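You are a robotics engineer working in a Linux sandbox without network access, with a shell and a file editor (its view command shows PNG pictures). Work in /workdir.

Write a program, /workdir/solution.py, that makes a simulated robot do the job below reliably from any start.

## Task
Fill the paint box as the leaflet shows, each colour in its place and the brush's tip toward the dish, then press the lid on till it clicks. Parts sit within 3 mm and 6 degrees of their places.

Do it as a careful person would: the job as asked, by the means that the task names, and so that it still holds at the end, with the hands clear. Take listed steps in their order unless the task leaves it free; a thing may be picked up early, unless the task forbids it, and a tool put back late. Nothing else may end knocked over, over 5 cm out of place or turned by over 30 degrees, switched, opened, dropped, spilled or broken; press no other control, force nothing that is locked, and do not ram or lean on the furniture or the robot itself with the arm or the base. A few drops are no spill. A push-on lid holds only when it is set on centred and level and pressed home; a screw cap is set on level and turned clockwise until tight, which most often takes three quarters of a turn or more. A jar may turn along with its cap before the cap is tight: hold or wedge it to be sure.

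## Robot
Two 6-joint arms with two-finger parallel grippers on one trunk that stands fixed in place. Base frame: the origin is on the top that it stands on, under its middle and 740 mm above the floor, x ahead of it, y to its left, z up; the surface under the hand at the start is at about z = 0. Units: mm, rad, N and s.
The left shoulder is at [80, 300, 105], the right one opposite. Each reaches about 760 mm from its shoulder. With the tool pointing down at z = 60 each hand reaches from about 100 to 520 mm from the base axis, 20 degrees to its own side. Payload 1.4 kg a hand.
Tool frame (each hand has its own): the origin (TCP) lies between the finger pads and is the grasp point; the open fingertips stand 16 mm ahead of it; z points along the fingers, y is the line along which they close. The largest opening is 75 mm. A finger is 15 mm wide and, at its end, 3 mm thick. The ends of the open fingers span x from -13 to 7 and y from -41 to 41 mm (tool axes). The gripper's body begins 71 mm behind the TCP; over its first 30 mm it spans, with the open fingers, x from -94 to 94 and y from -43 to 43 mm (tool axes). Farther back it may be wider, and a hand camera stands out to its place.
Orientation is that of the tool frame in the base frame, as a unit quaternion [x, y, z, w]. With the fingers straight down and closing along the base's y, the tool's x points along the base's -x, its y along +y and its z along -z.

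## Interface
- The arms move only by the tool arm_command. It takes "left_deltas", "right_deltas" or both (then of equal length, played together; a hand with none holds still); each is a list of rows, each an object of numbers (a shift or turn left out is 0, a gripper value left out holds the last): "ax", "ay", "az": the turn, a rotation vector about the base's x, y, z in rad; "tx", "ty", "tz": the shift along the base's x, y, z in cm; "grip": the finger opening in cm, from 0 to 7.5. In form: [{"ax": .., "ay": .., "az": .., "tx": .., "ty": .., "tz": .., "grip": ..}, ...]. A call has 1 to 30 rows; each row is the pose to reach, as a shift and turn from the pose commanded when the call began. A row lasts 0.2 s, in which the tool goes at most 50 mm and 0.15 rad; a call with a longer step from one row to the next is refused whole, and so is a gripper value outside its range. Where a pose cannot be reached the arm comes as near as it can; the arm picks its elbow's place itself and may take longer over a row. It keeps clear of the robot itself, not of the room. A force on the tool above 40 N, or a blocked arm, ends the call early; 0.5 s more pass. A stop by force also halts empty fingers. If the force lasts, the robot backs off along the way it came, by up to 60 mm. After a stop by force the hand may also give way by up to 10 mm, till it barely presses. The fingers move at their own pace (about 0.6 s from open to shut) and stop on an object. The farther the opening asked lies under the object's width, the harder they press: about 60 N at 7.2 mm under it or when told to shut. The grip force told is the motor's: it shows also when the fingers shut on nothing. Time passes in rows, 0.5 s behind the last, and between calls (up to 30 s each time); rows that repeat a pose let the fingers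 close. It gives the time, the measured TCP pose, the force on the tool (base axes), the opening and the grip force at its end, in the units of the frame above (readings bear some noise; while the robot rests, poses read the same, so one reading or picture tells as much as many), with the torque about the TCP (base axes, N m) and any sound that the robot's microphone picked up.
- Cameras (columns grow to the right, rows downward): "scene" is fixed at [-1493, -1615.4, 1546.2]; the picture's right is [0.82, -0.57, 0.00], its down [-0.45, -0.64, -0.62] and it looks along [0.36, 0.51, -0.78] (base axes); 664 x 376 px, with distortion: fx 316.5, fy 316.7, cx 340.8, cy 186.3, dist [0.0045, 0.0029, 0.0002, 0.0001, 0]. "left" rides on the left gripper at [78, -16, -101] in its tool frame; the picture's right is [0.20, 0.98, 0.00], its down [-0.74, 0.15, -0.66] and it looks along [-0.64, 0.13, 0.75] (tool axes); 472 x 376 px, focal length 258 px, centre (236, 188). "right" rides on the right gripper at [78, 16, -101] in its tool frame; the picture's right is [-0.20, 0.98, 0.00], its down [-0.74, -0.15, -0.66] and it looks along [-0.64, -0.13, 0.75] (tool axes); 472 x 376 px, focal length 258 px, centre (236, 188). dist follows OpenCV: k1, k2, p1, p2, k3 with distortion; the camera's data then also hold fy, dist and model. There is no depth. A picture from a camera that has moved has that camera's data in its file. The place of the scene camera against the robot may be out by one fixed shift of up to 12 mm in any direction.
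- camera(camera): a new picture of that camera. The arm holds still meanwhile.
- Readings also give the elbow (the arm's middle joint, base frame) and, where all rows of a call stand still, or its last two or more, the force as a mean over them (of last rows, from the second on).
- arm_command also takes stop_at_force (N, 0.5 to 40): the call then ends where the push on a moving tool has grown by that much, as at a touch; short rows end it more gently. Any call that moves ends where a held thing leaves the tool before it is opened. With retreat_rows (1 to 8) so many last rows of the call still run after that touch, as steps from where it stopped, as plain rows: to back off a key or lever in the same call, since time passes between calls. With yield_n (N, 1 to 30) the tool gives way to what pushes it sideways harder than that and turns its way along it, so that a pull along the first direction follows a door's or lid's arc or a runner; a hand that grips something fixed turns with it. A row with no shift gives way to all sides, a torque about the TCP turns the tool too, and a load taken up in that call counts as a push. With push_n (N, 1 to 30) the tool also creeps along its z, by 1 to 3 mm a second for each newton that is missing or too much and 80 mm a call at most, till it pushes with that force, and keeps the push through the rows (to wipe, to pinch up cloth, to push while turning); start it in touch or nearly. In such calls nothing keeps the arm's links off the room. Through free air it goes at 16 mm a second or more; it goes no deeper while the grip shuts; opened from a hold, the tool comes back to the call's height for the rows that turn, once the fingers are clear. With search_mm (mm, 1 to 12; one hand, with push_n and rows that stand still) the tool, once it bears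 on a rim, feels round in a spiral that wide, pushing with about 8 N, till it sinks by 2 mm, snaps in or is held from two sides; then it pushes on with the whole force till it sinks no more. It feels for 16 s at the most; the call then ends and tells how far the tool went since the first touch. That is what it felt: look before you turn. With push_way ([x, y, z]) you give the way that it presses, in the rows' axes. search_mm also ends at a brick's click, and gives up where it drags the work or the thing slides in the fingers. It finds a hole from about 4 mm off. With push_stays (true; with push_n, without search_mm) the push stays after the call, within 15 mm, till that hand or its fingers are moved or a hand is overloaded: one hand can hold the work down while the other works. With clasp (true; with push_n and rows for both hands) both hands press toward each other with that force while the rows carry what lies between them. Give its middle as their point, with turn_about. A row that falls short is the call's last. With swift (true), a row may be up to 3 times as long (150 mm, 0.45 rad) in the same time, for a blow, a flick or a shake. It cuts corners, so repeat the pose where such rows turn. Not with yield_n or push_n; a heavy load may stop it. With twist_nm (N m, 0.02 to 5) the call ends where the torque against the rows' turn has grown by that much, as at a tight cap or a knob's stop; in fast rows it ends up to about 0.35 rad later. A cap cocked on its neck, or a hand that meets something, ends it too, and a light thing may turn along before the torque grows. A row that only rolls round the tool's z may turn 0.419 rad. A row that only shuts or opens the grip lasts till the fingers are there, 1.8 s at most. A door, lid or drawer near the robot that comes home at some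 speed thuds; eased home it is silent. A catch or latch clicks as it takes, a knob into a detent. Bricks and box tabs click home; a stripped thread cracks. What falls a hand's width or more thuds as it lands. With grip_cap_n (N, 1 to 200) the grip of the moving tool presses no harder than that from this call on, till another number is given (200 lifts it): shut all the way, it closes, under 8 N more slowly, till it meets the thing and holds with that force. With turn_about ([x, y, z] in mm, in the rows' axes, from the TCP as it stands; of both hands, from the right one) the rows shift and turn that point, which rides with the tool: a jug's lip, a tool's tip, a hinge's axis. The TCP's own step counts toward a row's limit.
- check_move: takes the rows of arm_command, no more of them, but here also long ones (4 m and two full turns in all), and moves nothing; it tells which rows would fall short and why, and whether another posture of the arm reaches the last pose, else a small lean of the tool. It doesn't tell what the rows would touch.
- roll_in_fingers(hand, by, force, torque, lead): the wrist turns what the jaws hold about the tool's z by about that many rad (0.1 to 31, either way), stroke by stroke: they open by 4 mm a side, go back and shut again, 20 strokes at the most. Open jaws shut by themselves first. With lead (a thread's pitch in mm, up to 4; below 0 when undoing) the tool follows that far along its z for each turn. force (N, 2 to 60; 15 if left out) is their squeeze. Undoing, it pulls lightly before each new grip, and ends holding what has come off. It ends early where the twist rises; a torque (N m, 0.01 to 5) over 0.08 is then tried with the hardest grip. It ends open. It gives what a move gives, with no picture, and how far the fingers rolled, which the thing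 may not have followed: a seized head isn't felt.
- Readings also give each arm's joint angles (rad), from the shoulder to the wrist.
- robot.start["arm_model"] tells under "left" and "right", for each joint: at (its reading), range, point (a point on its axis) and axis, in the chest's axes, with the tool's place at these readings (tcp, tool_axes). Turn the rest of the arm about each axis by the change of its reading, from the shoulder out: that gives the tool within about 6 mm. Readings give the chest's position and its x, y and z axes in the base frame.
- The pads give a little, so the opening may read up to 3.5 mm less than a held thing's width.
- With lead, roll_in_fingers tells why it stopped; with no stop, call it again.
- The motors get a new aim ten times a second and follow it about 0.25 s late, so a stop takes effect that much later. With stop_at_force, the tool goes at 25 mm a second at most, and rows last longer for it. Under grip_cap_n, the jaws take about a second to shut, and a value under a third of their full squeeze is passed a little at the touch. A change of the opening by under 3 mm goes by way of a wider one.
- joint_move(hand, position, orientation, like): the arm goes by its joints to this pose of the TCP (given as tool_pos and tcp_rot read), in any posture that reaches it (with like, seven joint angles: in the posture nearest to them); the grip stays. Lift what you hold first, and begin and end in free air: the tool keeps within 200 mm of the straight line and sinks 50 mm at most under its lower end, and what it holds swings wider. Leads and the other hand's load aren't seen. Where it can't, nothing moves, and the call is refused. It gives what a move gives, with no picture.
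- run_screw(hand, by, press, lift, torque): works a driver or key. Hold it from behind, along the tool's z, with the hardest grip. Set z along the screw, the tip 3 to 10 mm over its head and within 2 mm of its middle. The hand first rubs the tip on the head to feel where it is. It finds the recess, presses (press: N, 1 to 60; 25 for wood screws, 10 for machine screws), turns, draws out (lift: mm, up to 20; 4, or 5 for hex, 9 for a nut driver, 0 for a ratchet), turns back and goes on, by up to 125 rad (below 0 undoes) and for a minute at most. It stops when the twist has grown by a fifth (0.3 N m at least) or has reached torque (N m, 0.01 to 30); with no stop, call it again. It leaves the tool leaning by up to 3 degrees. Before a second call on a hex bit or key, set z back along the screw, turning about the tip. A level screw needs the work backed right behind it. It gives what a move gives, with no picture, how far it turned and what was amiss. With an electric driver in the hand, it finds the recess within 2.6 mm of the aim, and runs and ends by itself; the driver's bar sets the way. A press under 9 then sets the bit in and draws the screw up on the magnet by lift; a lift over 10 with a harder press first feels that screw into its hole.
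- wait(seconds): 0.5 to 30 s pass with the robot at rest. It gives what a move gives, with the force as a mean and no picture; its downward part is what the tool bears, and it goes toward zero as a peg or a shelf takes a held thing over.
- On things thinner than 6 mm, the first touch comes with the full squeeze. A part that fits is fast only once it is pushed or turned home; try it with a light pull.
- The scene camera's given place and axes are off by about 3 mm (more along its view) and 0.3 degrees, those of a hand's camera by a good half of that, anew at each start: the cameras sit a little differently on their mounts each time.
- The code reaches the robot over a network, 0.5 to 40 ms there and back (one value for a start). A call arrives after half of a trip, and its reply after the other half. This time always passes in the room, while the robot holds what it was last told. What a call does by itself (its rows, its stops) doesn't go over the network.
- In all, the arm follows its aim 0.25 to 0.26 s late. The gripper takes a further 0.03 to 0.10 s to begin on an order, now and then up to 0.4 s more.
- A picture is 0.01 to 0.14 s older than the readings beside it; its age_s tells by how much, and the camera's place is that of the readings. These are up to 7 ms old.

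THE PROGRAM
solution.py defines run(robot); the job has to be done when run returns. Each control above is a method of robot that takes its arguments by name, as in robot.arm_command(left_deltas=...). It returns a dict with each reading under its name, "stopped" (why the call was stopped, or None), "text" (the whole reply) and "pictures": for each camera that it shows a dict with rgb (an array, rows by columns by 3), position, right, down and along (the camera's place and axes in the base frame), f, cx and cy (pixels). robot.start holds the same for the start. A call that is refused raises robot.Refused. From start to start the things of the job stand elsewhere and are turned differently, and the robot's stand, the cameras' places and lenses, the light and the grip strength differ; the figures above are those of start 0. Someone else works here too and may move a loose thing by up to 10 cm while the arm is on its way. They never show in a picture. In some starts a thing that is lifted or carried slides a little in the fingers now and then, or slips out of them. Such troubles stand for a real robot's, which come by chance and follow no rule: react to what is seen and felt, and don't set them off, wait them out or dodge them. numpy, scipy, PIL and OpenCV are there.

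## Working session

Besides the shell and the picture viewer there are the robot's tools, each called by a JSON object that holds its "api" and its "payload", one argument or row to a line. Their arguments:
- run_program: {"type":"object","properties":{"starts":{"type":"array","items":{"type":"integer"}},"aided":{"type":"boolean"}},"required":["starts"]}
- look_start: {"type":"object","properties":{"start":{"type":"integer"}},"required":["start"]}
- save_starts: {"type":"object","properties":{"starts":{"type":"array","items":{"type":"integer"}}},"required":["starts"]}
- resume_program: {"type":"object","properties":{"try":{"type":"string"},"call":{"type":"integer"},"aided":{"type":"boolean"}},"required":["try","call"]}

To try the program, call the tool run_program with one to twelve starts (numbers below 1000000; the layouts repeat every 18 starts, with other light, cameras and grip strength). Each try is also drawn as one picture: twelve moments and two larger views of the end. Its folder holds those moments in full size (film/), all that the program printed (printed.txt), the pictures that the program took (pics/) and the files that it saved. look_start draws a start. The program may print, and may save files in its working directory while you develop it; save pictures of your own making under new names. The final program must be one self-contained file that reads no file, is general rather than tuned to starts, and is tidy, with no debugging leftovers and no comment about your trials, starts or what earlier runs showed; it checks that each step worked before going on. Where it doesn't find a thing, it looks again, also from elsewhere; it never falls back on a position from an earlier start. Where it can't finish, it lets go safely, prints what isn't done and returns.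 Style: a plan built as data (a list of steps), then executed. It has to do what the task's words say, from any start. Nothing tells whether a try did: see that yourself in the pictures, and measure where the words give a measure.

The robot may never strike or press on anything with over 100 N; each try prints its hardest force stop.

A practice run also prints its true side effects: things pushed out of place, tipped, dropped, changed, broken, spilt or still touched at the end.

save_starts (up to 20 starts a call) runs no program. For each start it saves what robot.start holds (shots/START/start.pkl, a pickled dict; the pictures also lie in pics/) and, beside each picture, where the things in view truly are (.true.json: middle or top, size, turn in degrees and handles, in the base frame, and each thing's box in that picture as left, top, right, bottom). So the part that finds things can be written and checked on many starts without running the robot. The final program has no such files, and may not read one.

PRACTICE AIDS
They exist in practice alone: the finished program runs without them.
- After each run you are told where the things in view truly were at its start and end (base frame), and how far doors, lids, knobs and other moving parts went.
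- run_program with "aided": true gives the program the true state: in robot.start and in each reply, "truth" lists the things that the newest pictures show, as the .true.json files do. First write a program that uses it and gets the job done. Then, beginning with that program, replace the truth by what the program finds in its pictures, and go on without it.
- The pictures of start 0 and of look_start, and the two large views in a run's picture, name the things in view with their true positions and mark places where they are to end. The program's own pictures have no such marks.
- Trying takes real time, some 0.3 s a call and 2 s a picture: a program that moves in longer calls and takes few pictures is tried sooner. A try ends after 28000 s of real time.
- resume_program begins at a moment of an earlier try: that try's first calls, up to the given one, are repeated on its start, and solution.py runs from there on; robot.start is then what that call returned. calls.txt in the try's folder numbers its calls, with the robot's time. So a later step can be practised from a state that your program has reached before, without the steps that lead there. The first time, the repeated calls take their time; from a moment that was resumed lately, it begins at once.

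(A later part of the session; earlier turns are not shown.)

```bash
cd /workdir && cat src/d_view.py; sed -n 1,200p src/e_world.py
```

```text
# ---------------------------------------------------------------- pictures


def hue(rgb):
    """Colour features in which brightness counts little."""
    logs = np.log(np.asarray(rgb, np.float32) / 180 + 0.08)
    return logs - 0.7 * logs.mean(-1, keepdims=True)


def nearest(rgb, colours):
    """The index of the nearest of these colours."""
    known = hue([np.add(colour, glare) for colour in colours.values() for glare in GLARES])
    return ((known ** 2).sum(1) - 2 * hue(np.maximum(rgb, 0)) @ known.T).argmin(-1) // len(GLARES)


@dataclass
class Fit:
    T: np.ndarray  # the thing in the camera's frame
    information: np.ndarray  # how firmly the edges fix it
    pull: np.ndarray  # where the edges alone would take it, times the information
    share: float  # of the visible outline, how much lies on an edge of the picture
    extent: float  # how much of the outline is visible


class View:
    """A picture of a hand camera, with the state of the arm that took it."""

    def __init__(self, picture, hand):
        self.hand, self.joints, self.gap = hand, (hand.linkage.q, hand.linkage.play), hand.gap
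        self.rgb = picture["rgb"].astype(np.float32)
        self.focal, self.middle = picture["f"], np.array([picture["cx"], picture["cy"]]) - 0.5
        red, green, blue = np.moveaxis(self.rgb + 8, 2, 0)
        self.channels = dict(grey=self.rgb.mean(2), white=self.rgb.min(2), cool=200 * (blue / red) ** 2,
                             unred=200 * ((green + 30) / (red + 30)) ** 2)
        self.gripper = self.gripper_mask()

    def gripper_mask(self):
        finger = ([(7, 0, 15), (7, 1.5, 15), (-7, 0, 15), (-7, 1.5, 15), (7, 0, -15), (7, 7, -15), (-27, 0, -15)],
                  [(7, 0, -15), (7, 7, -15), (-27, 0, -15), (8, 24, -54), (8, 24, -72), (8, 0, -72), (-60, 0, -72),
                   (-45, 0, -38), (-45, 15, -60)])
        slide = [(6, -38, -62), (6, 22, -62), (6, -38, -80), (6, 22, -80), (-50, -38, -62)]
        hulls = [(part + Y * self.gap / 2) * (1, side, 1) for part in finger for side in (1, -1)]
        hulls += [(slide + Y * self.gap / 2) * (1, self.hand.sign, 1), grid((-8, -60), (-48, 48), (-69, -110))]
        mask = np.zeros(self.rgb.shape[:2], np.uint8)
        for hull in hulls:
            corners = self.pixels(carry(inverse(self.hand.camera.T), hull))
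            cv2.fillConvexPoly(mask, cv2.convexHull(corners.round().astype(np.int32)), 1)
        return cv2.dilate(mask, np.ones((5, 5), np.uint8)) > 0

    def pixels(self, points):
        return points[..., :2] / np.maximum(points[..., 2:], 1) * self.focal + self.middle

    def ground(self, pixels, z):
        """Where these pixels lie at that height, in the base frame."""
        camera = self.hand.camera.pose()
        rays = np.insert((pixels - self.middle) / self.focal, 2, 1, -1) @ camera[:3, :3].T
        return camera[:3, 3] + rays * (z - camera[2, 3]) / np.minimum(rays[..., 2:], -1e-3)

    def shows(self, pixels, past_gripper=True):
        column, row = np.moveaxis(pixels.round().astype(int), -1, 0)
        height, width = self.gripper.shape
        inside = (column > 2) & (row > 2) & (column < width - 3) & (row < height - 3)
        return inside & ~(past_gripper & self.gripper[row * inside, column * inside])

    def overlooks(self, points):
        """Which points of the base frame lie in the picture, and not behind the hand or its load."""
        camera, load = self.hand.camera.pose(), self.hand.load
        shown = self.shows(self.pixels(carry(inverse(camera), points)))
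        return shown & ~load.hides(camera[:3, 3], points) if load else shown

    @staticmethod
    def sample(image, pixels):
        return cv2.remap(image, pixels.astype(np.float32), None, cv2.INTER_CUBIC, borderMode=cv2.BORDER_REPLICATE)

    @cached_property
    def on_table(self):
        places = self.ground(np.dstack(np.indices(self.gripper.shape)[::-1]), PAN.size[2])[..., :2]
        return ((places > AREA[0]) & (places < AREA[1])).all(2) & ~self.gripper

    @cached_property
    def tint(self):
        """The picture with the light divided out, by the colour of the bare table nearby."""
        logs = np.log(self.rgb + 8)
        light = logs.mean(2)
        cast = logs - light[..., None]
        warmth = cast[..., 0] - cast[..., 2]
        area = self.on_table if self.on_table.any() else ~self.gripper
        pale = area & (light >= np.percentile(light[area], 40))
        pale &= warmth <= np.percentile(warmth[pale], 60)
        bare = area & (norm(cast - np.median(cast[pale], 0)) < 0.09) & (light > np.median(light[pale]) - 0.6)
        sums = np.dstack([self.rgb, np.ones_like(light)]) * (bare[..., None] + np.float32(1e-6))
        sums = cv2.resize(sums, None, fx=1 / 8, fy=1 / 8, interpolation=cv2.INTER_AREA)
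        sums = cv2.GaussianBlur(sums, (0, 0), 2) + 0.02 * cv2.GaussianBlur(sums, (0, 0), 8) + 1e-4 * sums.mean((0, 1))
        return 180 * self.rgb / (1 + cv2.resize(sums[..., :3] / sums[..., 3:], light.shape[::-1]))

    @cached_property
    def labels(self):
        return np.vstack([nearest(band, COLOURS) for band in np.array_split(self.tint, 16)]).astype(np.uint8)

    def colour_map(self, colour):
        """From 0 to 1: how far each pixel has that colour."""
        if colour == "china":
            return np.clip((self.tint[..., 2] - 150) / 70, 0, 1)
        if colour == "steel":
            return np.clip(self.tint[..., 2] / (self.tint[..., 0] + 1) * 10 - 10.7, 0, 1)
        if colour == "lacquer":
            red, green, blue = np.moveaxis(self.tint, 2, 0)
            return np.clip((red - green - abs(green - blue)) / (red + 20) / 0.15 - 1, 0, 1)
        return (self.labels == list(COLOURS).index(colour)).astype(np.float32)

    def blobs(self, paint):
        """The middles of all patches of that paint that are as large as a pan."""
        mask = (self.colour_map(paint) * self.on_table).astype(np.uint8)
        _, _, boxes, middles = cv2.connectedComponentsWithStats(mask)
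        found = []
        for (x, y, w, h, count), middle in zip(boxes[1:], middles[1:]):
            if count > 25 and self.shows(grid((x, x + w), (y, y + h))).all():
                a, b, c = self.ground(middle + [(0, 0), (1, 0), (0, 1)], PAN.size[2])
                if 120 < count * norm(np.cross(b - a, c - a)) < 450 and count > 0.35 * w * h:
                    found.append(middle)
        return found

    def trace(self, outline, T, visible):
        """The visible outline at T: its points, their pixels and the way to their brighter side."""
        F = outline.facing(inverse(T)[:3, 3])
        points, U = outline.points[visible], T @ F
        pixels = self.pixels(carry(U, points))
        across = unit(self.pixels(carry(U, points + outline.along[visible])) - pixels)[:, ::-1] * (1, -1)
        brighter = self.pixels(carry(U, points + outline.bright[visible])) - pixels
        return carry(F, points), pixels, across * np.sign((brighter * across).sum(1, keepdims=True))

    def slopes(self, points, T, ways):
        """How far each point's pixel goes along its way for a step of the pose T."""
        seen = carry(T, points)
        shift = (np.c_[ways, -(ways * seen[:, :2]).sum(1) / seen[:, 2]] * self.focal / seen[:, 2:]) @ T[:3, :3]
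        return np.c_[shift, np.cross(points, shift)]

    def nearest_edges(self, channel, pixels, ways, reach):
        """From each pixel along its way: the place of a near rise in brightness, and its weight."""
        steps = np.arange(-reach - 1, reach + 1.01, 0.5)
        lines = pixels[:, None] + steps[:, None] * ways[:, None]
        aside = ways[:, None, ::-1] * (1, -1)
        values = sum(self.sample(self.channels[channel], lines + k * aside) for k in (-1.2, 0, 1.2)) / 3
        rise, steps = values[:, 2:] - values[:, :-2], steps[1:-1]
        contrast = np.maximum(rise, 0) / (abs(values[:, 1:-1]) + 25)
        peaks = (rise[:, 1:-1] >= rise[:, :-2]) & (rise[:, 1:-1] > rise[:, 2:])
        merit = peaks * (np.sqrt(contrast) * np.exp(-0.8 * (steps / reach) ** 2))[:, 1:-1]
        i, k = np.arange(len(pixels)), merit.argmax(1) + 1
        a, b, c = rise[i, k - 1], rise[i, k], rise[i, k + 1]
        distance = steps[k] + 0.5 * np.clip(0.5 * (a - c) / np.minimum(a - 2 * b + c, -1e-6), -1, 1)
        return pixels + distance[:, None] * ways, np.clip((contrast[i, k] - 0.015) / 0.06, 0, 1) * merit.any(1)

    def alignments(self, outline, T, visible, reach, turn):
        """The three poses within reach pixels and that turn of T at which the outline meets the most edges."""
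        down, right = np.gradient(cv2.GaussianBlur(np.log(self.channels[outline.channel] + 25), (0, 0), 0.9))
        scale = ~self.gripper / (np.hypot(right, down) + 0.04)
        right, down = np.pad(right * scale, reach), np.pad(down * scale, reach)
        shifts = np.arange(-reach, reach + 1)
        middle = pose(outline.points[visible].mean(0))
        chosen = np.flatnonzero(visible)[::visible.sum() // 150 + 1]
        angles = np.linspace(-turn, turn, 2 * int(turn / 0.02) + 1) * (turn > 0.02)
        turned, merits = [T @ middle @ flat(0, 0, 0, angle) @ inverse(middle) for angle in angles], []
        for U in turned:
            _, pixels, ways = self.trace(outline, U, chosen)
            inside = self.shows(pixels)
            (column, row), ways = pixels[inside].round().astype(int).T + reach, ways[inside]
            at = row[:, None, None] + shifts[:, None], column[:, None, None] + shifts
            merits.append(np.tensordot(ways[:, 0], right[at], 1) + np.tensordot(ways[:, 1], down[at], 1))
        merits, seen = np.array(merits), (T @ middle)[:3, 3]
        for _ in range(3):
            i, row, column = np.unravel_index(merits.argmax(), merits.shape)
            yield swung(seen, seen + np.r_[shifts[[column, row]], 0] * seen[2] / self.focal) @ turned[i]
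            merits[:, np.hypot(shifts[:, None] - shifts[row], shifts - shifts[column]) < 3.5] = -np.inf

    def fit(self, outline, T, visible, expected, doubt, reaches):
        """Draws the outline from T onto the picture's edges. It is expected at a pose with that covariance.

        A seventh unknown is how far bright areas bleed into dark ones.
        """
        prior, bleed = block_diag(np.linalg.inv(doubt), 1 / 0.15 ** 2), 0.0
        for reach in reaches:
            points, pixels, ways = self.trace(outline, T, visible)
            found, strength = self.nearest_edges(outline.channel, pixels, ways, reach)
            for width in (0.8, 0.45, 0.3):
                misses = ((found - self.pixels(carry(T, points))) * ways).sum(1) - bleed
                slopes = np.c_[self.slopes(points, T, ways), np.ones(len(points))]
                weighed = slopes.T * strength / (1 + (misses / (reach * width)) ** 2) ** 2 / 0.5 ** 2
                information, pull = weighed @ slopes, weighed @ misses
                step = np.linalg.solve(information + prior, pull + prior @ np.r_[offset(T, expected), -bleed])
                T, bleed = nudged(T, step[:6]), bleed + step[6]
        met = (abs(misses - slopes @ step) < 0.7) & (strength > 0.15)
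        crosswise = abs(outline.along[visible, 1]) > 0.7
        pull -= information @ step
        through_bleed = information[:6, 6] / (information[6, 6] + prior[6, 6])
        return Fit(T, information[:6, :6] - np.outer(through_bleed, information[6, :6]),
                   pull[:6] - through_bleed * (pull[6] - prior[6, 6] * bleed),
                   min(met.mean(), (met[crosswise].sum() + 4) / (crosswise.sum() + 4)), len(points) / outline.at_once)
# ---------------------------------------------------------------- finding and following the things

SLIDE = 2, 0.2, 1.5, 0.005, 0.08, 0.005  # how a thing may shift and turn between the fingers


class Thing(Frame):
    def __init__(self, belief, name, kind):
        super().__init__(belief, None, np.eye(4), np.ones(6))
        self.name, self.kind, self.known = name, kind, False

    def __str__(self):
        return self.name + " pan" * (self.name in PAINTS)

    @property
    def shaded(self):
        """Whether it lies in the shade of the fingers that hold it."""
        return bool(self.kind.held and self.parent and not isinstance(self.parent, Thing))

    @property
    def outline(self):
        return self.kind.held if self.shaded else self.kind.outline

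    def play(self, by):
        """Shifts and turns that move its edges by about that much."""
        length, width, _ = self.kind.size
        return by * np.array([1, 1, 1, (self.kind is not BRUSH) / width, 1.5 / length, 1.5 / length])

    def within(self, other):
        return self is other or isinstance(self.parent, Thing) and self.parent.within(other)

    def hides(self, eye, points):
        """Which points lie in the thing or behind it, as seen from the eye."""
        x, y, z = self.kind.size
        if self.kind is LEAFLET:
            own, low, high = inverse(self.pose() @ SHEET), (-215, -5, -30), (215, 305, 0)
        else:
            own, low, high = inverse(self.pose()), (-x / 2, -y / 2, 0), (x / 2, y / 2, z)
        eye, points = carry(own, eye), carry(own, points)
        a, b = ((np.add(side, margin) - points) / (eye - points + 1e-9) for side, margin in ((low, -0.7), (high, 0.7)))
        return np.maximum(np.minimum(a, b).max(-1), 0) < np.minimum(np.maximum(a, b).min(-1), 1)

    def distance(self, points):
        """How far the points lie outside the thing, as seen from above; below 0 inside it."""
        return off_block(carry(inverse(self.pose()), points)[..., :2], np.divide(self.kind.size[:2], 2))


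class World:
    """All things of the job, and how pictures correct what is believed of them."""

    def __init__(self, belief):
        kinds = {"leaflet": LEAFLET, "lid": LID, "box": BOX, "rail": RAIL, "one tray": TRAY, "other tray": TRAY,
                 "brush": BRUSH, **dict.fromkeys(PAINTS, PAN), "dish": DISH, "rest": REST}
        self.belief = belief
        self.things = {name: Thing(belief, name, kind) for name, kind in kinds.items()}

    def others(self, *but):
        return [thing for thing in self.things.values() if thing.known and thing not in but]

    def beneath(self, thing):
        """What the fingers may come close to when they take the thing."""
        kinds = (BOX, RAIL) if thing.pose()[2, 3] > 5 else ()
        return [other for other in self.others() if other.kind in kinds or (thing.kind, other.kind) == (BRUSH, REST)]

    def under(self, thing, place):
        """What the thing would lie on at that place."""
        return [other for other in self.others() if other.kind in (TRAY, LID, BOX, RAIL) and other.distance(place) < 0
                and not other.within(thing) and other.pose()[2, 3] < 15 and thing.kind not in (TRAY, LEAFLET)]

    def floor(self, thing, place):
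        return max((4.0 if other.kind is TRAY else other.pose()[2, 3] + other.kind.size[2]
                    for other in self.under(thing, place)), default=0.0)

    def lay(self, thing, x, y, yaw, askew):
        """Takes the thing to lie loose at about that place. The brush may lie on its rest."""
        z, rest = self.floor(thing, (x, y, 0)), self.things["rest"]
        doubt = thing.play(4)[2:5] if askew or z > 4 else [0.15, 0.002, 0.002]
        if thing.kind is BRUSH and not (rest.known and rest.distance((x, y, 0)) > 0):
            z, doubt[0] = max(z, 8.8), 1.5
        thing.assume(None, flat(x, y, z, yaw), (3, 3, *doubt, min(0.02 + 3 / thing.kind.size[0], 0.1)))

    def visible(self, view, thing, T):
        """Which points of the thing's outline would show with it at T in the camera's frame."""
        outline, eye = thing.outline, inverse(T)[:3, 3]
        seen, camera = carry(T @ outline.facing(eye), outline.points), view.hand.camera.pose()
        visible = (unit(eye - outline.points) * outline.shows).sum(1) > (0.25 if thing.shaded else 0.05)
        visible |= ~outline.shows.any(1)
        visible &= view.shows(view.pixels(seen), not thing.shaded) & (seen[:, 2] > 20) & (norm(seen) < 520)
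        for other in self.others(thing) if visible.any() else []:
            visible[visible] = ~other.hides(camera[:3, 3], carry(camera, seen[visible]))
        return visible

    def match(self, view, thing):
        """The fit of the thing near where it is believed to be, or None if too little of it can show."""
        expected, rows = thing.seen_from(view.hand.camera)
        outline, visible = thing.outline, self.visible(view, thing, expected)
        if visible.sum() < 24:
            return None
        doubt = 4 * rows @ self.belief.P @ rows.T + np.diag([0.3, 0.3, 0.3, 0.003, 0.003, 0.003]) ** 2
        points, _, ways = view.trace(outline, expected, visible)
        slopes = view.slopes(points, expected, ways)
        reach = 1.5 * np.sqrt(np.percentile((slopes @ doubt * slopes).sum(1), 90))
        starts = view.alignments(outline, expected, visible, int(min(reach + 1, 24)), min(doubt[5, 5] ** 0.5, 0.12))
        fits = []
        for T in itertools.chain([expected], starts if reach > 2 else []):
            shown = self.visible(view, thing, T)
            if shown.sum() >= max(24, 0.6 * visible.sum()):
                fits.append(view.fit(outline, T, shown, expected, doubt, (3, 2, 1.5, 1.5)))
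                if fits[-1].share > 0.92:
                    break
        return max(fits, key=lambda fit: fit.share)

    @staticmethod
    def evidence(view, frame, fit, blur):
        """A fit as rows and misses for the filter."""
        T, rows = frame.seen_from(view.hand.camera)
        sight = unit(inverse(T)[:3, 3])
        floor = block_diag(blur[0] ** 2 * np.eye(3) + blur[1] ** 2 * np.outer(sight, sight),
                           np.diag([3 * blur[2], 3 * blur[2], blur[2] / 2]) ** 2)
        covariance = np.linalg.inv(fit.information + 1e-6 * np.eye(6))
        whiten = np.linalg.inv(np.linalg.cholesky((covariance + covariance.T) / 2 + floor))
        return whiten @ rows, whiten @ (offset(T, fit.T) + covariance @ fit.pull)

    def paint_of(self, view, T):
        """The paint of a pan at T in the camera's frame."""
        pixels = view.pixels(carry(T, patch(4, 5, PAN.size[2], 3)))
        return list(PAINTS)[nearest(np.median(view.sample(view.tint, pixels[None])[0], 0), PAINTS)]

    @staticmethod
    def bristles(view, T):
        """How plainly a bright ferrule and a dark tip show on a brush at T in the camera's frame."""
        spots = grid((41, 45, 49, 61, 63, 65), (0, -6.5, 6.5), [4.5]).reshape(6, 3, 3)
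        pixels = view.pixels(carry(T @ BRUSH.outline.facing(inverse(T)[:3, 3]), spots))
        ferrule, tip = np.log(abs(view.sample(view.channels["white"], pixels)) + 15).reshape(2, 3, 3).mean(1)
        slender = max(ferrule[0] - ferrule[1:].max(), tip[1:].min() - tip[0])
        return min(ferrule[0] - tip[0], slender) * view.shows(pixels).all()

    @staticmethod
    def tumbled(view, kind, fit):
        """Whether the fit plainly shows a white top, and paint on the one side where a pan lying that way has it."""
        (x, _, z), sight = kind.size, unit(inverse(fit.T)[:3, 3])[0]
        faces = np.array([grid((-3, 0, 3), (-4, 0, 4), [z]), grid([np.sign(sight) * x / 2], (-4, 0, 4), (7, 8, 9))])
        top, side = np.median(view.sample(view.tint, view.pixels(carry(fit.T, faces))), 1)
        shade = (side / np.maximum(top, 1)).min()
        painted_right = kind is FACE_DOWN or sight > 0.3 and shade < 0.3 or sight < -0.35 and shade > 0.38
        return painted_right and top.min() > 185 and fit.share * fit.extent > 0.94 and norm(fit.T[:3, 3]) < 400

    def credit(self, view, thing, fit):
        """How plainly the fit shows the thing where it was expected: 1 at best, 0 if it is not to be believed."""
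        surprise = self.belief.surprise(*self.evidence(view, thing, fit, thing.kind.blur))
        wrong_paint = thing.kind is PAN and not thing.shaded and self.paint_of(view, fit.T) != thing.name
        return 0.0 if fit.share < 0.6 or wrong_paint else (2 * fit.share - 1) * max(1 - surprise / 60, 0)

    def follow(self, view, thing):
        """Corrects the belief by the thing's outline. Gives the fit's credit, or None if the thing is out of view."""
        fit = thing.kind.outline and self.match(view, thing)
        credit = fit and self.credit(view, thing, fit)
        if credit:
            self.belief.absorb(lambda: self.evidence(view, thing, fit, thing.kind.blur))
        return credit

    def track(self, view, thing):
        """Follows a thing with all that is in it, and gives those of them that are seen.

        Pans go first, as their colours make them hard to mistake. If one of the things fits poorly, all may have
        been pushed. Some of them are then tried as the first to be found anew.
        """
        def attempt(first):
            order = sorted(family, key=lambda other: (other is not first, other.kind is not PAN))
            credits = {other: self.follow(view, other) for other in order}
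            return {other: credit for other, credit in credits.items() if credit is not None}

        family, before = [other for other in self.others() if other.within(thing)], self.belief.state()
        credits, state = attempt(None), self.belief.state()
        to_beat = sum(credits.values()) + 0.3 + 0.02 * len(credits)
        for first in dict.fromkeys([*sorted(credits, key=credits.get, reverse=True)[:2], thing]):
            if min(credits.values(), default=1) > 0.4:
                break
            self.belief.restore(before)
            thing.loosen(SLIDE if thing.parent else (3, 3, 0, 0, 0, 0.02 + 3 / thing.kind.size[0]))
            if sum((anew := attempt(first)).values()) > to_beat:
                credits, state, to_beat = anew, self.belief.state(), sum(anew.values())
        self.belief.restore(state)
        return [other for other in credits if credits[other]]

    def take_in(self, view):
        """Corrects the belief by a picture, and gives the things that it shows about where they were believed."""
        outermost = [thing for thing in self.others() if not isinstance(thing.parent, Thing)]
        return [seen for thing in outermost for seen in self.track(view, thing)]

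    def sight_fingers(self, view):
        """Corrects the camera's place on the hand by the outline of the fingers."""
        hand, outline = view.hand, fingers(view.gap)
        expected = inverse(hand.camera.T)
        doubt = np.diag([3, 3, 3, 0.003, 0.003, 0.003]) ** 2
        fit = view.fit(outline, expected, slice(None), expected, doubt, (12, 8, 5, 3, 2, 1.5))
        if fit.share > 0.6:
            self.belief.absorb(lambda: self.evidence(view, hand.tool, fit, (0.2, 0.5, 0.01)))

    def calibrate(self, views):
        """A first estimate of the arms' errors: a pan seen in several pictures lies at one place."""
```

```bash
cd /workdir && sed -n 200,349p src/e_world.py; cat src/f_arm.py
```

```text
        """A first estimate of the arms' errors: a pan seen in several pictures lies at one place."""
        sightings = {paint: [] for paint in PAINTS if paint != "grey"}
        for view in views:
            view.hand.place(*view.joints)
            for paint, seen in sightings.items():
                seen += [(view, pixel, view.ground(pixel, PAN.size[2])) for pixel in view.blobs(paint)]
        agreed = []
        for paint, seen in sightings.items():
            group = max(([b for b in seen if norm(b[2] - a[2]) < 50] for a in seen), key=len, default=[])
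            if len(group) > 1:
                self.things[paint].assume(None, flat(*group[0][2][:2]), (100, 100, 1.5, 0, 0, 0))
                agreed += [(self.things[paint], view, pixel) for view, pixel, _ in group]
        widths = iter((60, 30, 15, 8, 5, 4, 4))

        def measure():
            width, all_rows, all_misses = next(widths), [], []
            for pan, view, pixel in agreed:
                view.hand.linkage.place(*view.joints)
                T, rows = pan.seen_from(view.hand.camera)
                top = np.array([Z * PAN.size[2]] * 2)
                miss = pixel - view.pixels(carry(T, top[0]))
                weight = 0.4 / (1 + (norm(miss) / width) ** 2)
                all_rows.append(weight * view.slopes(top, T, np.eye(2)) @ rows)
                all_misses.append(weight * miss)
            return np.vstack(all_rows), np.concatenate(all_misses)

        if agreed:
            self.belief.absorb(measure, rounds=7)
            self.belief.P *= 2

    def pan_places(self, pan, views, askew):
        """Places (x, y, yaw) at which a patch of the pan's paint has a pan's outline."""
        tilt = 0.3 if askew else 0.01
        places, doubt = [], np.diag([3, 3, 3, tilt, tilt, 0.3]) ** 2
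        for view in views:
            view.hand.place(*view.joints)
            for pixel in view.blobs(pan.name):
                z = self.floor(pan, view.ground(pixel, PAN.size[2]))
                x, y, _ = view.ground(pixel, z + PAN.size[2])
                camera, fits = view.hand.camera.pose(), []
                for yaw in np.arange(6) * np.pi / 6:
                    T = inverse(camera) @ flat(x, y, z, yaw)
                    visible = self.visible(view, pan, T)
                    if visible.sum() >= 24:
                        fits.append(view.fit(PAN.outline, T, visible, T, doubt, (2.5, 2, 1.5)))
                best = max(fits, key=lambda fit: fit.share, default=None)
                if best and best.share > 0.7:
                    places.append((best.share, *(camera @ best.T)[:2, 3], yaw_of(camera @ best.T)))
        distinct = []
        for _, x, y, yaw in sorted(places, reverse=True):
            if all(np.hypot(x - a, y - b) > 8 or abs(wrap(yaw - turn, np.pi)) > 0.4 for a, b, turn in distinct):
                distinct.append((x, y, yaw))
        return distinct

    def mark_places(self, thing, views, cell=3.0):
        """Places (x, y, yaw) at which the pictures, laid flat, have the colours of the thing's marks."""
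        colour, having, lacking = thing.kind.marks
        points = np.r_[having, lacking]
        weights = np.r_[np.ones(len(having)) / len(having), -np.ones(len(lacking)) / len(lacking)]
        cells = np.dstack(np.meshgrid(*(np.arange(*ends, cell) for ends in AREA.T), 0, indexing="ij"))
        maps = {}
        for z in set(points[:, 2]):
            total, count = 0, 1e-3
            for view in views:
                view.hand.place(*view.joints)
                seen = carry(inverse(view.hand.camera.pose()), cells + Z * z)
                weight = view.overlooks(cells + Z * z) * (300 / np.maximum(norm(seen), 300)) ** 6
                total += weight * (2 * view.sample(view.colour_map(colour), view.pixels(seen)) - 1)
                count += weight
            maps[z] = (total / count).astype(np.float32)
        half = int(norm(points[:, :2]).max() / cell) + 1
        best, yaws, peaks = np.zeros(cells.shape[:2]), np.zeros(cells.shape[:2]), []
        for yaw in np.arange(0, thing.kind.period, 2 / half):
            at, merits = (carry(flat(0, 0, 0, yaw), points)[:, :2] / cell).round().astype(int) + half, 0
            for z in maps:
                stencil = np.zeros((2 * half + 1,) * 2, np.float32)
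                np.add.at(stencil, tuple(at.T), weights * (points[:, 2] == z))
                merits += cv2.filter2D(maps[z], -1, stencil, borderType=cv2.BORDER_CONSTANT)
            best, yaws = np.maximum(best, merits), np.where(merits > best, yaw, yaws)
        alike = (PAN, DISH, LID, BRUSH, REST, LEAFLET) if thing.kind in TUMBLED else (thing.kind, LEAFLET)
        for other in self.others(thing):
            best *= other.kind not in alike or other.distance(cells) > 0
        while best.max() > 0.35 and len(peaks) < 16:
            i, j = np.unravel_index(best.argmax(), best.shape)
            x, y, yaw = *cells[i, j, :2], yaws[i, j]
            peaks.append((best[i, j] * (0.7 if self.under(thing, cells[i, j]) else 1), x, y, yaw))
            if thing.kind in (BOX, BRUSH):  # their colours hardly tell one end from the other
                reversed_middle = carry(flat(x, y, 0, yaw), 2 * HANDLE * (thing.kind is BRUSH))
                peaks.append((peaks[-1][0], *reversed_middle[:2], yaw + np.pi))
            if thing.kind in TUMBLED:
                peaks.append((peaks[-1][0], x, y, yaw + (np.pi / 2 if thing.kind is FACE_DOWN else np.pi)))
            best[off_block(carry(inverse(flat(x, y, 0, yaw)), cells), np.divide(thing.kind.size, 2)) < 8] = 0
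        return [place for _, *place in sorted(peaks, reverse=True)[:8 if colour == "china" else 4]]

    def merit(self, thing, place, views, askew):
        """How well these pictures bear out that the thing lies at that place, with all that is in it."""
        self.lay(thing, *place, askew)
        family = [other for other in self.things.values() if other.within(thing)]
        beyond_ends = carry(thing.pose(), np.outer((1, -1), X) * 0.6 * thing.kind.size[0])
        fits, plain, pinned, enough = [], False, False, 0.3 if thing.kind is TRAY else 0.5
        for view in views:
            view.hand.place(*view.joints)
            seen = {other: fit for other in family
                    if (fit := self.match(view, other)) and self.credit(view, other, fit)}
            fits += seen.values()
            plain |= sum(fit.extent for fit in seen.values() if fit.share > 0.72) > enough
            if thing.kind is BRUSH:
                pinned |= bool(seen) and self.bristles(view, seen[thing].T) > 0.45
            elif thing.kind in TUMBLED:
                pinned |= bool(seen) and self.tumbled(view, thing.kind, seen[thing])
            elif any(other.kind is PAN for other in family):
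                pinned |= any(other.kind in (PAN, LID) for other in seen)
            else:
                pinned |= bool(seen) and view.overlooks(beyond_ends).any()
        on_something = thing.T[2, 3] > 7.5
        return plain * pinned * sum((fit.share - 0.6) * fit.extent for fit in fits) / (4 if on_something else 1)

    def discover(self, thing, views, askew=False):
        """Searches these pictures all over for the thing. If it is not in them, the belief stays."""
        before = self.belief.state()
        places = self.pan_places(thing, views, askew) if thing.kind is PAN else self.mark_places(thing, views)
        merits = [self.merit(thing, place, views, askew) if thing.kind.outline else 1 for place in places]
        if max(merits, default=0) <= 0:
            self.belief.restore(before)
            return False
        self.lay(thing, *places[np.argmax(merits)], askew)
        thing.known = True
        for view in views:
            view.hand.place(*view.joints)
            for other in self.others():
                if other.within(thing):
                    self.follow(view, other)
        rest = self.things["rest"]
        if thing.kind is BRUSH and not rest.known:
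            rest.T, rest.known = flat(*carry(thing.T, HANDLE)[:2], 0, yaw_of(thing.T)), True
        return True

    def rediscover(self, thing, view):
        """Searches a picture for a thing that may lie askew by now, or a pan that may have tumbled."""
        thing.known = False
        for thing.kind in [PAN, *TUMBLED] if thing.name in PAINTS else [thing.kind]:
            if self.discover(thing, [view]) or thing.kind not in TUMBLED and self.discover(thing, [view], askew=True):
                break
        return thing.known

    def mind_trays(self, view):
        """Searches the picture for a tray that has not been found yet, or that is not where it was."""
        for tray in [thing for thing in self.things.values() if thing.kind is TRAY]:
            if not tray.known or (fit := self.match(view, tray)) and not self.credit(view, tray, fit):
                self.discover(tray, [view])
# ---------------------------------------------------------------- moving an arm

TIP = pose(Z * 14.5)  # the end of the fingers in the tool frame
TOUCH = 4.0  # a force under the tool that friction does not explain
PARK = np.array([-0.6, -0.3, 2.0, 1.4, 1.57, 0.0])  # the posture of the arm that is not at work


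class Setback(Exception):
    """A try did not work out."""


class Defeat(Exception):
    """The job cannot be finished."""


def drawn_in(q):
    """A posture high over the table that faces the same way."""
    return np.r_[np.clip(q[0], -2, 1.0), -0.1, 1.8, 1.35, 1.57, q[5]]


class Arm(Hand):
    """Moves are planned in joint readings. Friction keeps each joint behind its command, so the command leads."""

    def __init__(self, robot, belief, side):
        super().__init__(belief, robot.start, side)
        self.robot, self.command, self.reply = robot, self.chain.zero, robot.start
        self.other, self.grasp, self.clicked = None, None, False
        self.friction = 1e-3 * np.array([[8, 19, 17, 13, 11, 12], [5, 14, 16, 12, 12, 12]])  # backward, forward
        self.stuck = np.zeros(6)
        self.adrift = False  # whether the robot's commanded pose is in doubt

    @property
    def q(self):
        return self.linkage.q

    @property
    def parked(self):
        return abs(self.q - PARK).max() < 0.15

    @property
    def bearing(self):
        """The force with which the tool bears on what is under it."""
        return self.reply[self.side + "_wrist_force"][2]

    def joints_for(self, T, near=None, margin=0.03):
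        """The readings at which the tool truly is at T, or None."""
        if near is None:
            wrist = carry(T, (-45, 0, -165)) - self.chain.points[0]
            turn = np.arctan2(wrist[1], wrist[0])
            roll = wrap(yaw_of(T[:3, :3] @ DOWN) - turn)
            if abs(roll) > 2.4 or norm(wrist) > 620:
                return None
            near = np.array([-self.sign * turn, 0.2, 1.7, 1.2, 1.57, self.sign * roll])
        true = q = self.chain.solve(T @ inverse(self.tool.T), near, -0.2)
        if true is None:
            return None
        for _ in range(2):
            q = true - self.linkage.causes(q, np.sign(q - self.q)) @ self.linkage.errors
        return q if (q > self.chain.low + margin).all() and (q < self.chain.high - margin).all() else None

    def tool_at(self, q):
        """About where the tool truly is at these readings."""
        return self.chain.reach(q + self.linkage.mix @ self.linkage.errors)[0]

    def would_see(self, q, points):
        """From 0 to 1: how well the camera would show each point in that posture."""
        x, y, z = (seen := carry(inverse(self.tool_at(q) @ self.camera.T), points)).T
        shown, camera = (abs(x) < 0.8 * z) & (y > -0.62 * z) & (y < 0.5 * abs(x) - 0.15 * z), self.camera.pose()
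        if self.load:
            shown &= ~self.load.hides(camera[:3, 3], carry(camera, seen))
        return shown * np.clip((500 - norm(seen)) / 200, 0, 1)

    def distance(self, q, points):
        """The least distance of these points from the arm's stand, shoulder and upper arm in that posture."""
        base, shoulder, elbow = self.chain.links(q)[2][:3]
        return min(off_line(points, base * (1, 1, 0), base).min() - 40, norm(points - shoulder).min() - 50,
                   off_line(points, shoulder, elbow).min() - 42)

    def reached(self, q):
        if q is None:
            raise Setback(f"the {self.side} arm does not reach there")
        return q

    def rows(self, commands):
        origin, turn, rows = self.chain.reach(self.command)[0], 0 * Z, []
        for q in commands:
            T = self.chain.reach(q)[0]
            short = rotvec(T[:3, :3] @ origin[:3, :3].T)
            turn = min(short, short - 2 * np.pi * unit(short), key=lambda vector: norm(vector - turn))
            rows.append(dict(zip(("tx", "ty", "tz", "ax", "ay", "az"), np.r_[(T - origin)[:3, 3] / 10, turn].tolist())))
        return rows

    def hindrance(self, commands):
        """What the robot has against these joint commands, of which those at the ends are checked most closely."""
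        checked = np.unique(np.round((1 - np.cos(np.linspace(0, np.pi, 30))) / 2 * (len(commands) - 1))).astype(int)
        rows = self.rows(np.clip(commands, self.chain.low + 0.002, self.chain.high - 0.002)[checked])
        try:
            return self.robot.check_move(**{self.side + "_deltas": rows})["text"].partition("fall short")[2]
        except self.robot.Refused as refusal:
            return str(refusal)

    def can_work(self, *postures):
        """Whether the arm can come down through these postures, once the other arm is out of the way."""
        if any(q is None for q in postures):
            return False
        beyond = postures[-1] + (0, 0.015, 0.012, 0.008, 0, 0)
        hindrance = self.hindrance([*np.linspace(drawn_in(self.q), drawn_in(postures[0]), 6), *postures, beyond])
        return not hindrance or "other arm" in hindrance and not self.other.parked

    def play(self, commands, opening=None):
        """Sends joint commands as rows. False if the robot cut the call short."""
        commands = np.clip(commands, self.chain.low + 0.002, self.chain.high - 0.002)
        for i in range(0, len(commands), 30):
            rows = self.rows(commands[i:i + 30])
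            if opening is not None and i == 0:
                rows[0]["grip"] = float(np.clip(opening, 0, 75)) / 10
            try:
                self.reply = self.robot.arm_command(**{self.side + "_deltas": rows})
            except self.robot.Refused:
                return False
            self.read(self.reply)
            text = self.reply["text"]
            self.clicked |= any(sound in text.partition("heard")[2] for sound in ("snap", "click"))
            if self.reply["stopped"] or "out of reach" in text or "now the measured" in text:
                self.hold_here()
                return False
            self.command = commands[i:i + 30][-1]
        return True

    def hold_here(self):
        """Makes the present posture the commanded one, from which the next rows count."""
        T, self.command, self.adrift = self.chain.reach(self.q)[0], self.q, False
        if "now the measured" not in self.reply["text"]:
            try:
                self.robot.joint_move(hand=self.side, position=T[:3, 3].tolist(), like=np.insert(self.q, 2, 0).tolist(),
                                      orientation=Rotation.from_matrix(T[:3, :3]).as_quat().tolist())
            except self.robot.Refused:
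                self.adrift = True

    def grip(self, opening):
        self.play([self.command] * 3, opening)

    def lead(self, q, way):
        """How far the command has to lie ahead of joints that go that way (each from -1 to 1)."""
        lead = np.where(way > 0, self.friction[1], self.friction[0])
        lead[1] += 0.016 * (norm(self.chain.reach(q)[0][:2, 3] - self.chain.points[0, :2]) - 260) / 300
        return lead * way

    def commands(self, postures, pace=30.0):
        """The commands that take the arm through these postures, pace mm a row at most."""
        commands, q = [self.idle()], self.q
        for goal in postures:
            way = np.clip((goal - q) / 0.003, -1, 1)
            path = [self.chain.reach(between)[0] for between in np.linspace(q, goal, 5)]
            steps = np.array([offset(a, b) for a, b in zip(path, path[1:])])
            count = int(4 * max(norm(steps[:, :3]).max() / pace, norm(steps[:, 3:]).max() / 0.12)) + 1
            commands += [between + self.lead(between, way) for between in np.linspace(q, goal, count + 1)]
            q = goal
        return commands

    def move(self, postures, opening=None, pace=30.0, rest=2):
        """Goes through these postures. From the very edge of its reach, the arm has to set off without the lead."""
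        before, commands = self.q, self.commands(postures, pace)
        commands += commands[-1:] * rest
        went = self.play(commands, opening)
        if not went and "out of reach" in self.reply["text"] and abs(self.q - before).max() < 0.02:
            went = self.play([self.q + commands[2] - commands[1], *commands[2:]], opening)
        if not went:
            raise Setback(f"the {self.side} arm was stopped on its way")
        if self.adrift:
            self.hold_here()

    def nudge(self, change):
        """Moves joints by a little, and learns their friction from where they end."""
        before, way = self.q, np.sign(change)
        goal = before + change + (way - self.linkage.play) * Linkage.PLAY * abs(way) * (1, 0, 0, 1, 1, 1)
        self.stuck *= np.sign(self.stuck) == way
        lead = self.lead(goal, way)
        command = np.where(way, goal + lead + self.stuck, self.idle())
        if not self.play([(self.command + command) / 2] + [command] * 3):
            raise Setback(f"the {self.side} arm was stopped on its way")
        if self.bearing > 11:
            raise Setback(f"the {self.side} hand came down on something")
        moved = (self.q - before) * way > np.minimum(0.0015, abs(goal - before) / 2)
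        self.stuck = np.where(moved, 0, np.clip(self.stuck + 0.002 * way, -0.012, 0.012))
        shortfall = moved * np.clip((command - self.q - lead) * way, -0.004, 0.004)
        self.friction = np.clip(self.friction + 0.4 * shortfall * [way < 0, way > 0], 0.003, 0.03)

    def glide(self, T, opening=None, pace=15.0, rest=2):
        """Takes the tool straight to T."""
        start, postures = self.tool.pose(), [self.q]
        step = offset(start, T)
        for share in np.linspace(0, 1, int(norm(step[:3]) / 30) + 2)[1:]:
            postures.append(self.reached(self.joints_for(nudged(start, step * share), postures[-1], 0)))
        self.move(postures[1:], opening, pace, rest)

    def poised(self, T, height):
        """The tool's pose that high over T, tilted so that the shoulder and the wrist alone can take it down to T."""
        steps = self.chain.reach(self.reached(self.joints_for(T, self.q, 0)))[1][:, [1, 3, 4]]
        return nudged(T, steps @ np.linalg.solve(steps[:3], T[2, :3] * height))

    def miss(self, point, goal):
        """From a frame on the tool to its goal: the shift and turn, and how each joint acts on them, in base axes."""
        now = self.tool.pose() @ point
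        axes = block_diag(now[:3, :3], now[:3, :3])
        return axes @ offset(now, goal), axes @ adjoint(inverse(self.tool.T @ point)) @ self.linkage.steps

    def aim(self, point, goal):
        """The change of the wrist and one big joint that takes a frame on the tool to its goal, and their effects.

        That joint is the shoulder, except right by the arm's stand, where the shoulder hardly lowers the tool.
        """
        miss, steps = self.miss(point, goal)
        change, joints = np.zeros(6), [1 if steps[2, 1] < -65 else 2, 3, 4, 5]
        change[joints] = np.linalg.solve(steps[np.ix_([0, 1, 2, 5], joints)], miss[[0, 1, 2, 5]])
        return change, steps

    def trim(self, point, goal, above=0.0, across=0.5, height=1.0, turn=0.01):
        """Brings a frame on the tool to where the shoulder alone would lower it by above onto its goal.

        The wrist does the fine work, since the big joints move in jerks. The longer it hunts, the less is asked of it.
        """
        for slack in np.maximum(np.arange(12) / 3, 1):
            change, steps = self.aim(point, goal)
            change[1] += above / steps[2, 1]
            effects = abs(steps * change) / slack
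            matters = (norm(effects[:2].T) > across) | (effects[5] > turn)
            matters[1] = effects[2, 1] > height
            if not matters.any() or self.bearing > TOUCH and steps[2] @ change < 0:
                break
            self.nudge(np.clip(change, -0.05, 0.05) * matters)

    def lower(self, depth):
        """Goes down by the shoulder alone, which keeps the aim: that far, or till the tool bears on something."""
        down = np.eye(6)[1] / -self.miss(TIP, np.eye(4))[1][2, 1]
        before, free = self.q, self.bearing
        start = np.where(down, self.q + self.lead(self.q, np.sign(down * depth)), self.idle())
        commands = np.linspace(start, start + down * depth, 5)
        for _ in range(3):
            went = self.play([*commands, commands[-1]])
            left = depth - (self.q - before)[1] / down[1]
            if not went or left < 1 or self.bearing - free > TOUCH:
                break
            commands = [self.command + down * min(left, 3)] * 2

    def press(self, force):
        """Presses straight down, ever harder, till there is a click or that force is reached; then eases off."""
        T, commands = self.chain.reach(self.command)[0], [self.command]
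        for depth in range(8, 70, 4):
            commands.append(self.reached(self.chain.solve(pose(-Z * depth) @ T, commands[-1])))
            if not self.play(commands[-1:] * 4):
                return
            if self.clicked or self.bearing > force:
                break
        self.play(np.linspace(commands[-1], commands[0], 6))

    def idle(self):
        """A command under which no joint moves."""
        return self.q + np.clip(self.command - self.q, -self.friction[0] / 2, self.friction[1] / 2)
```

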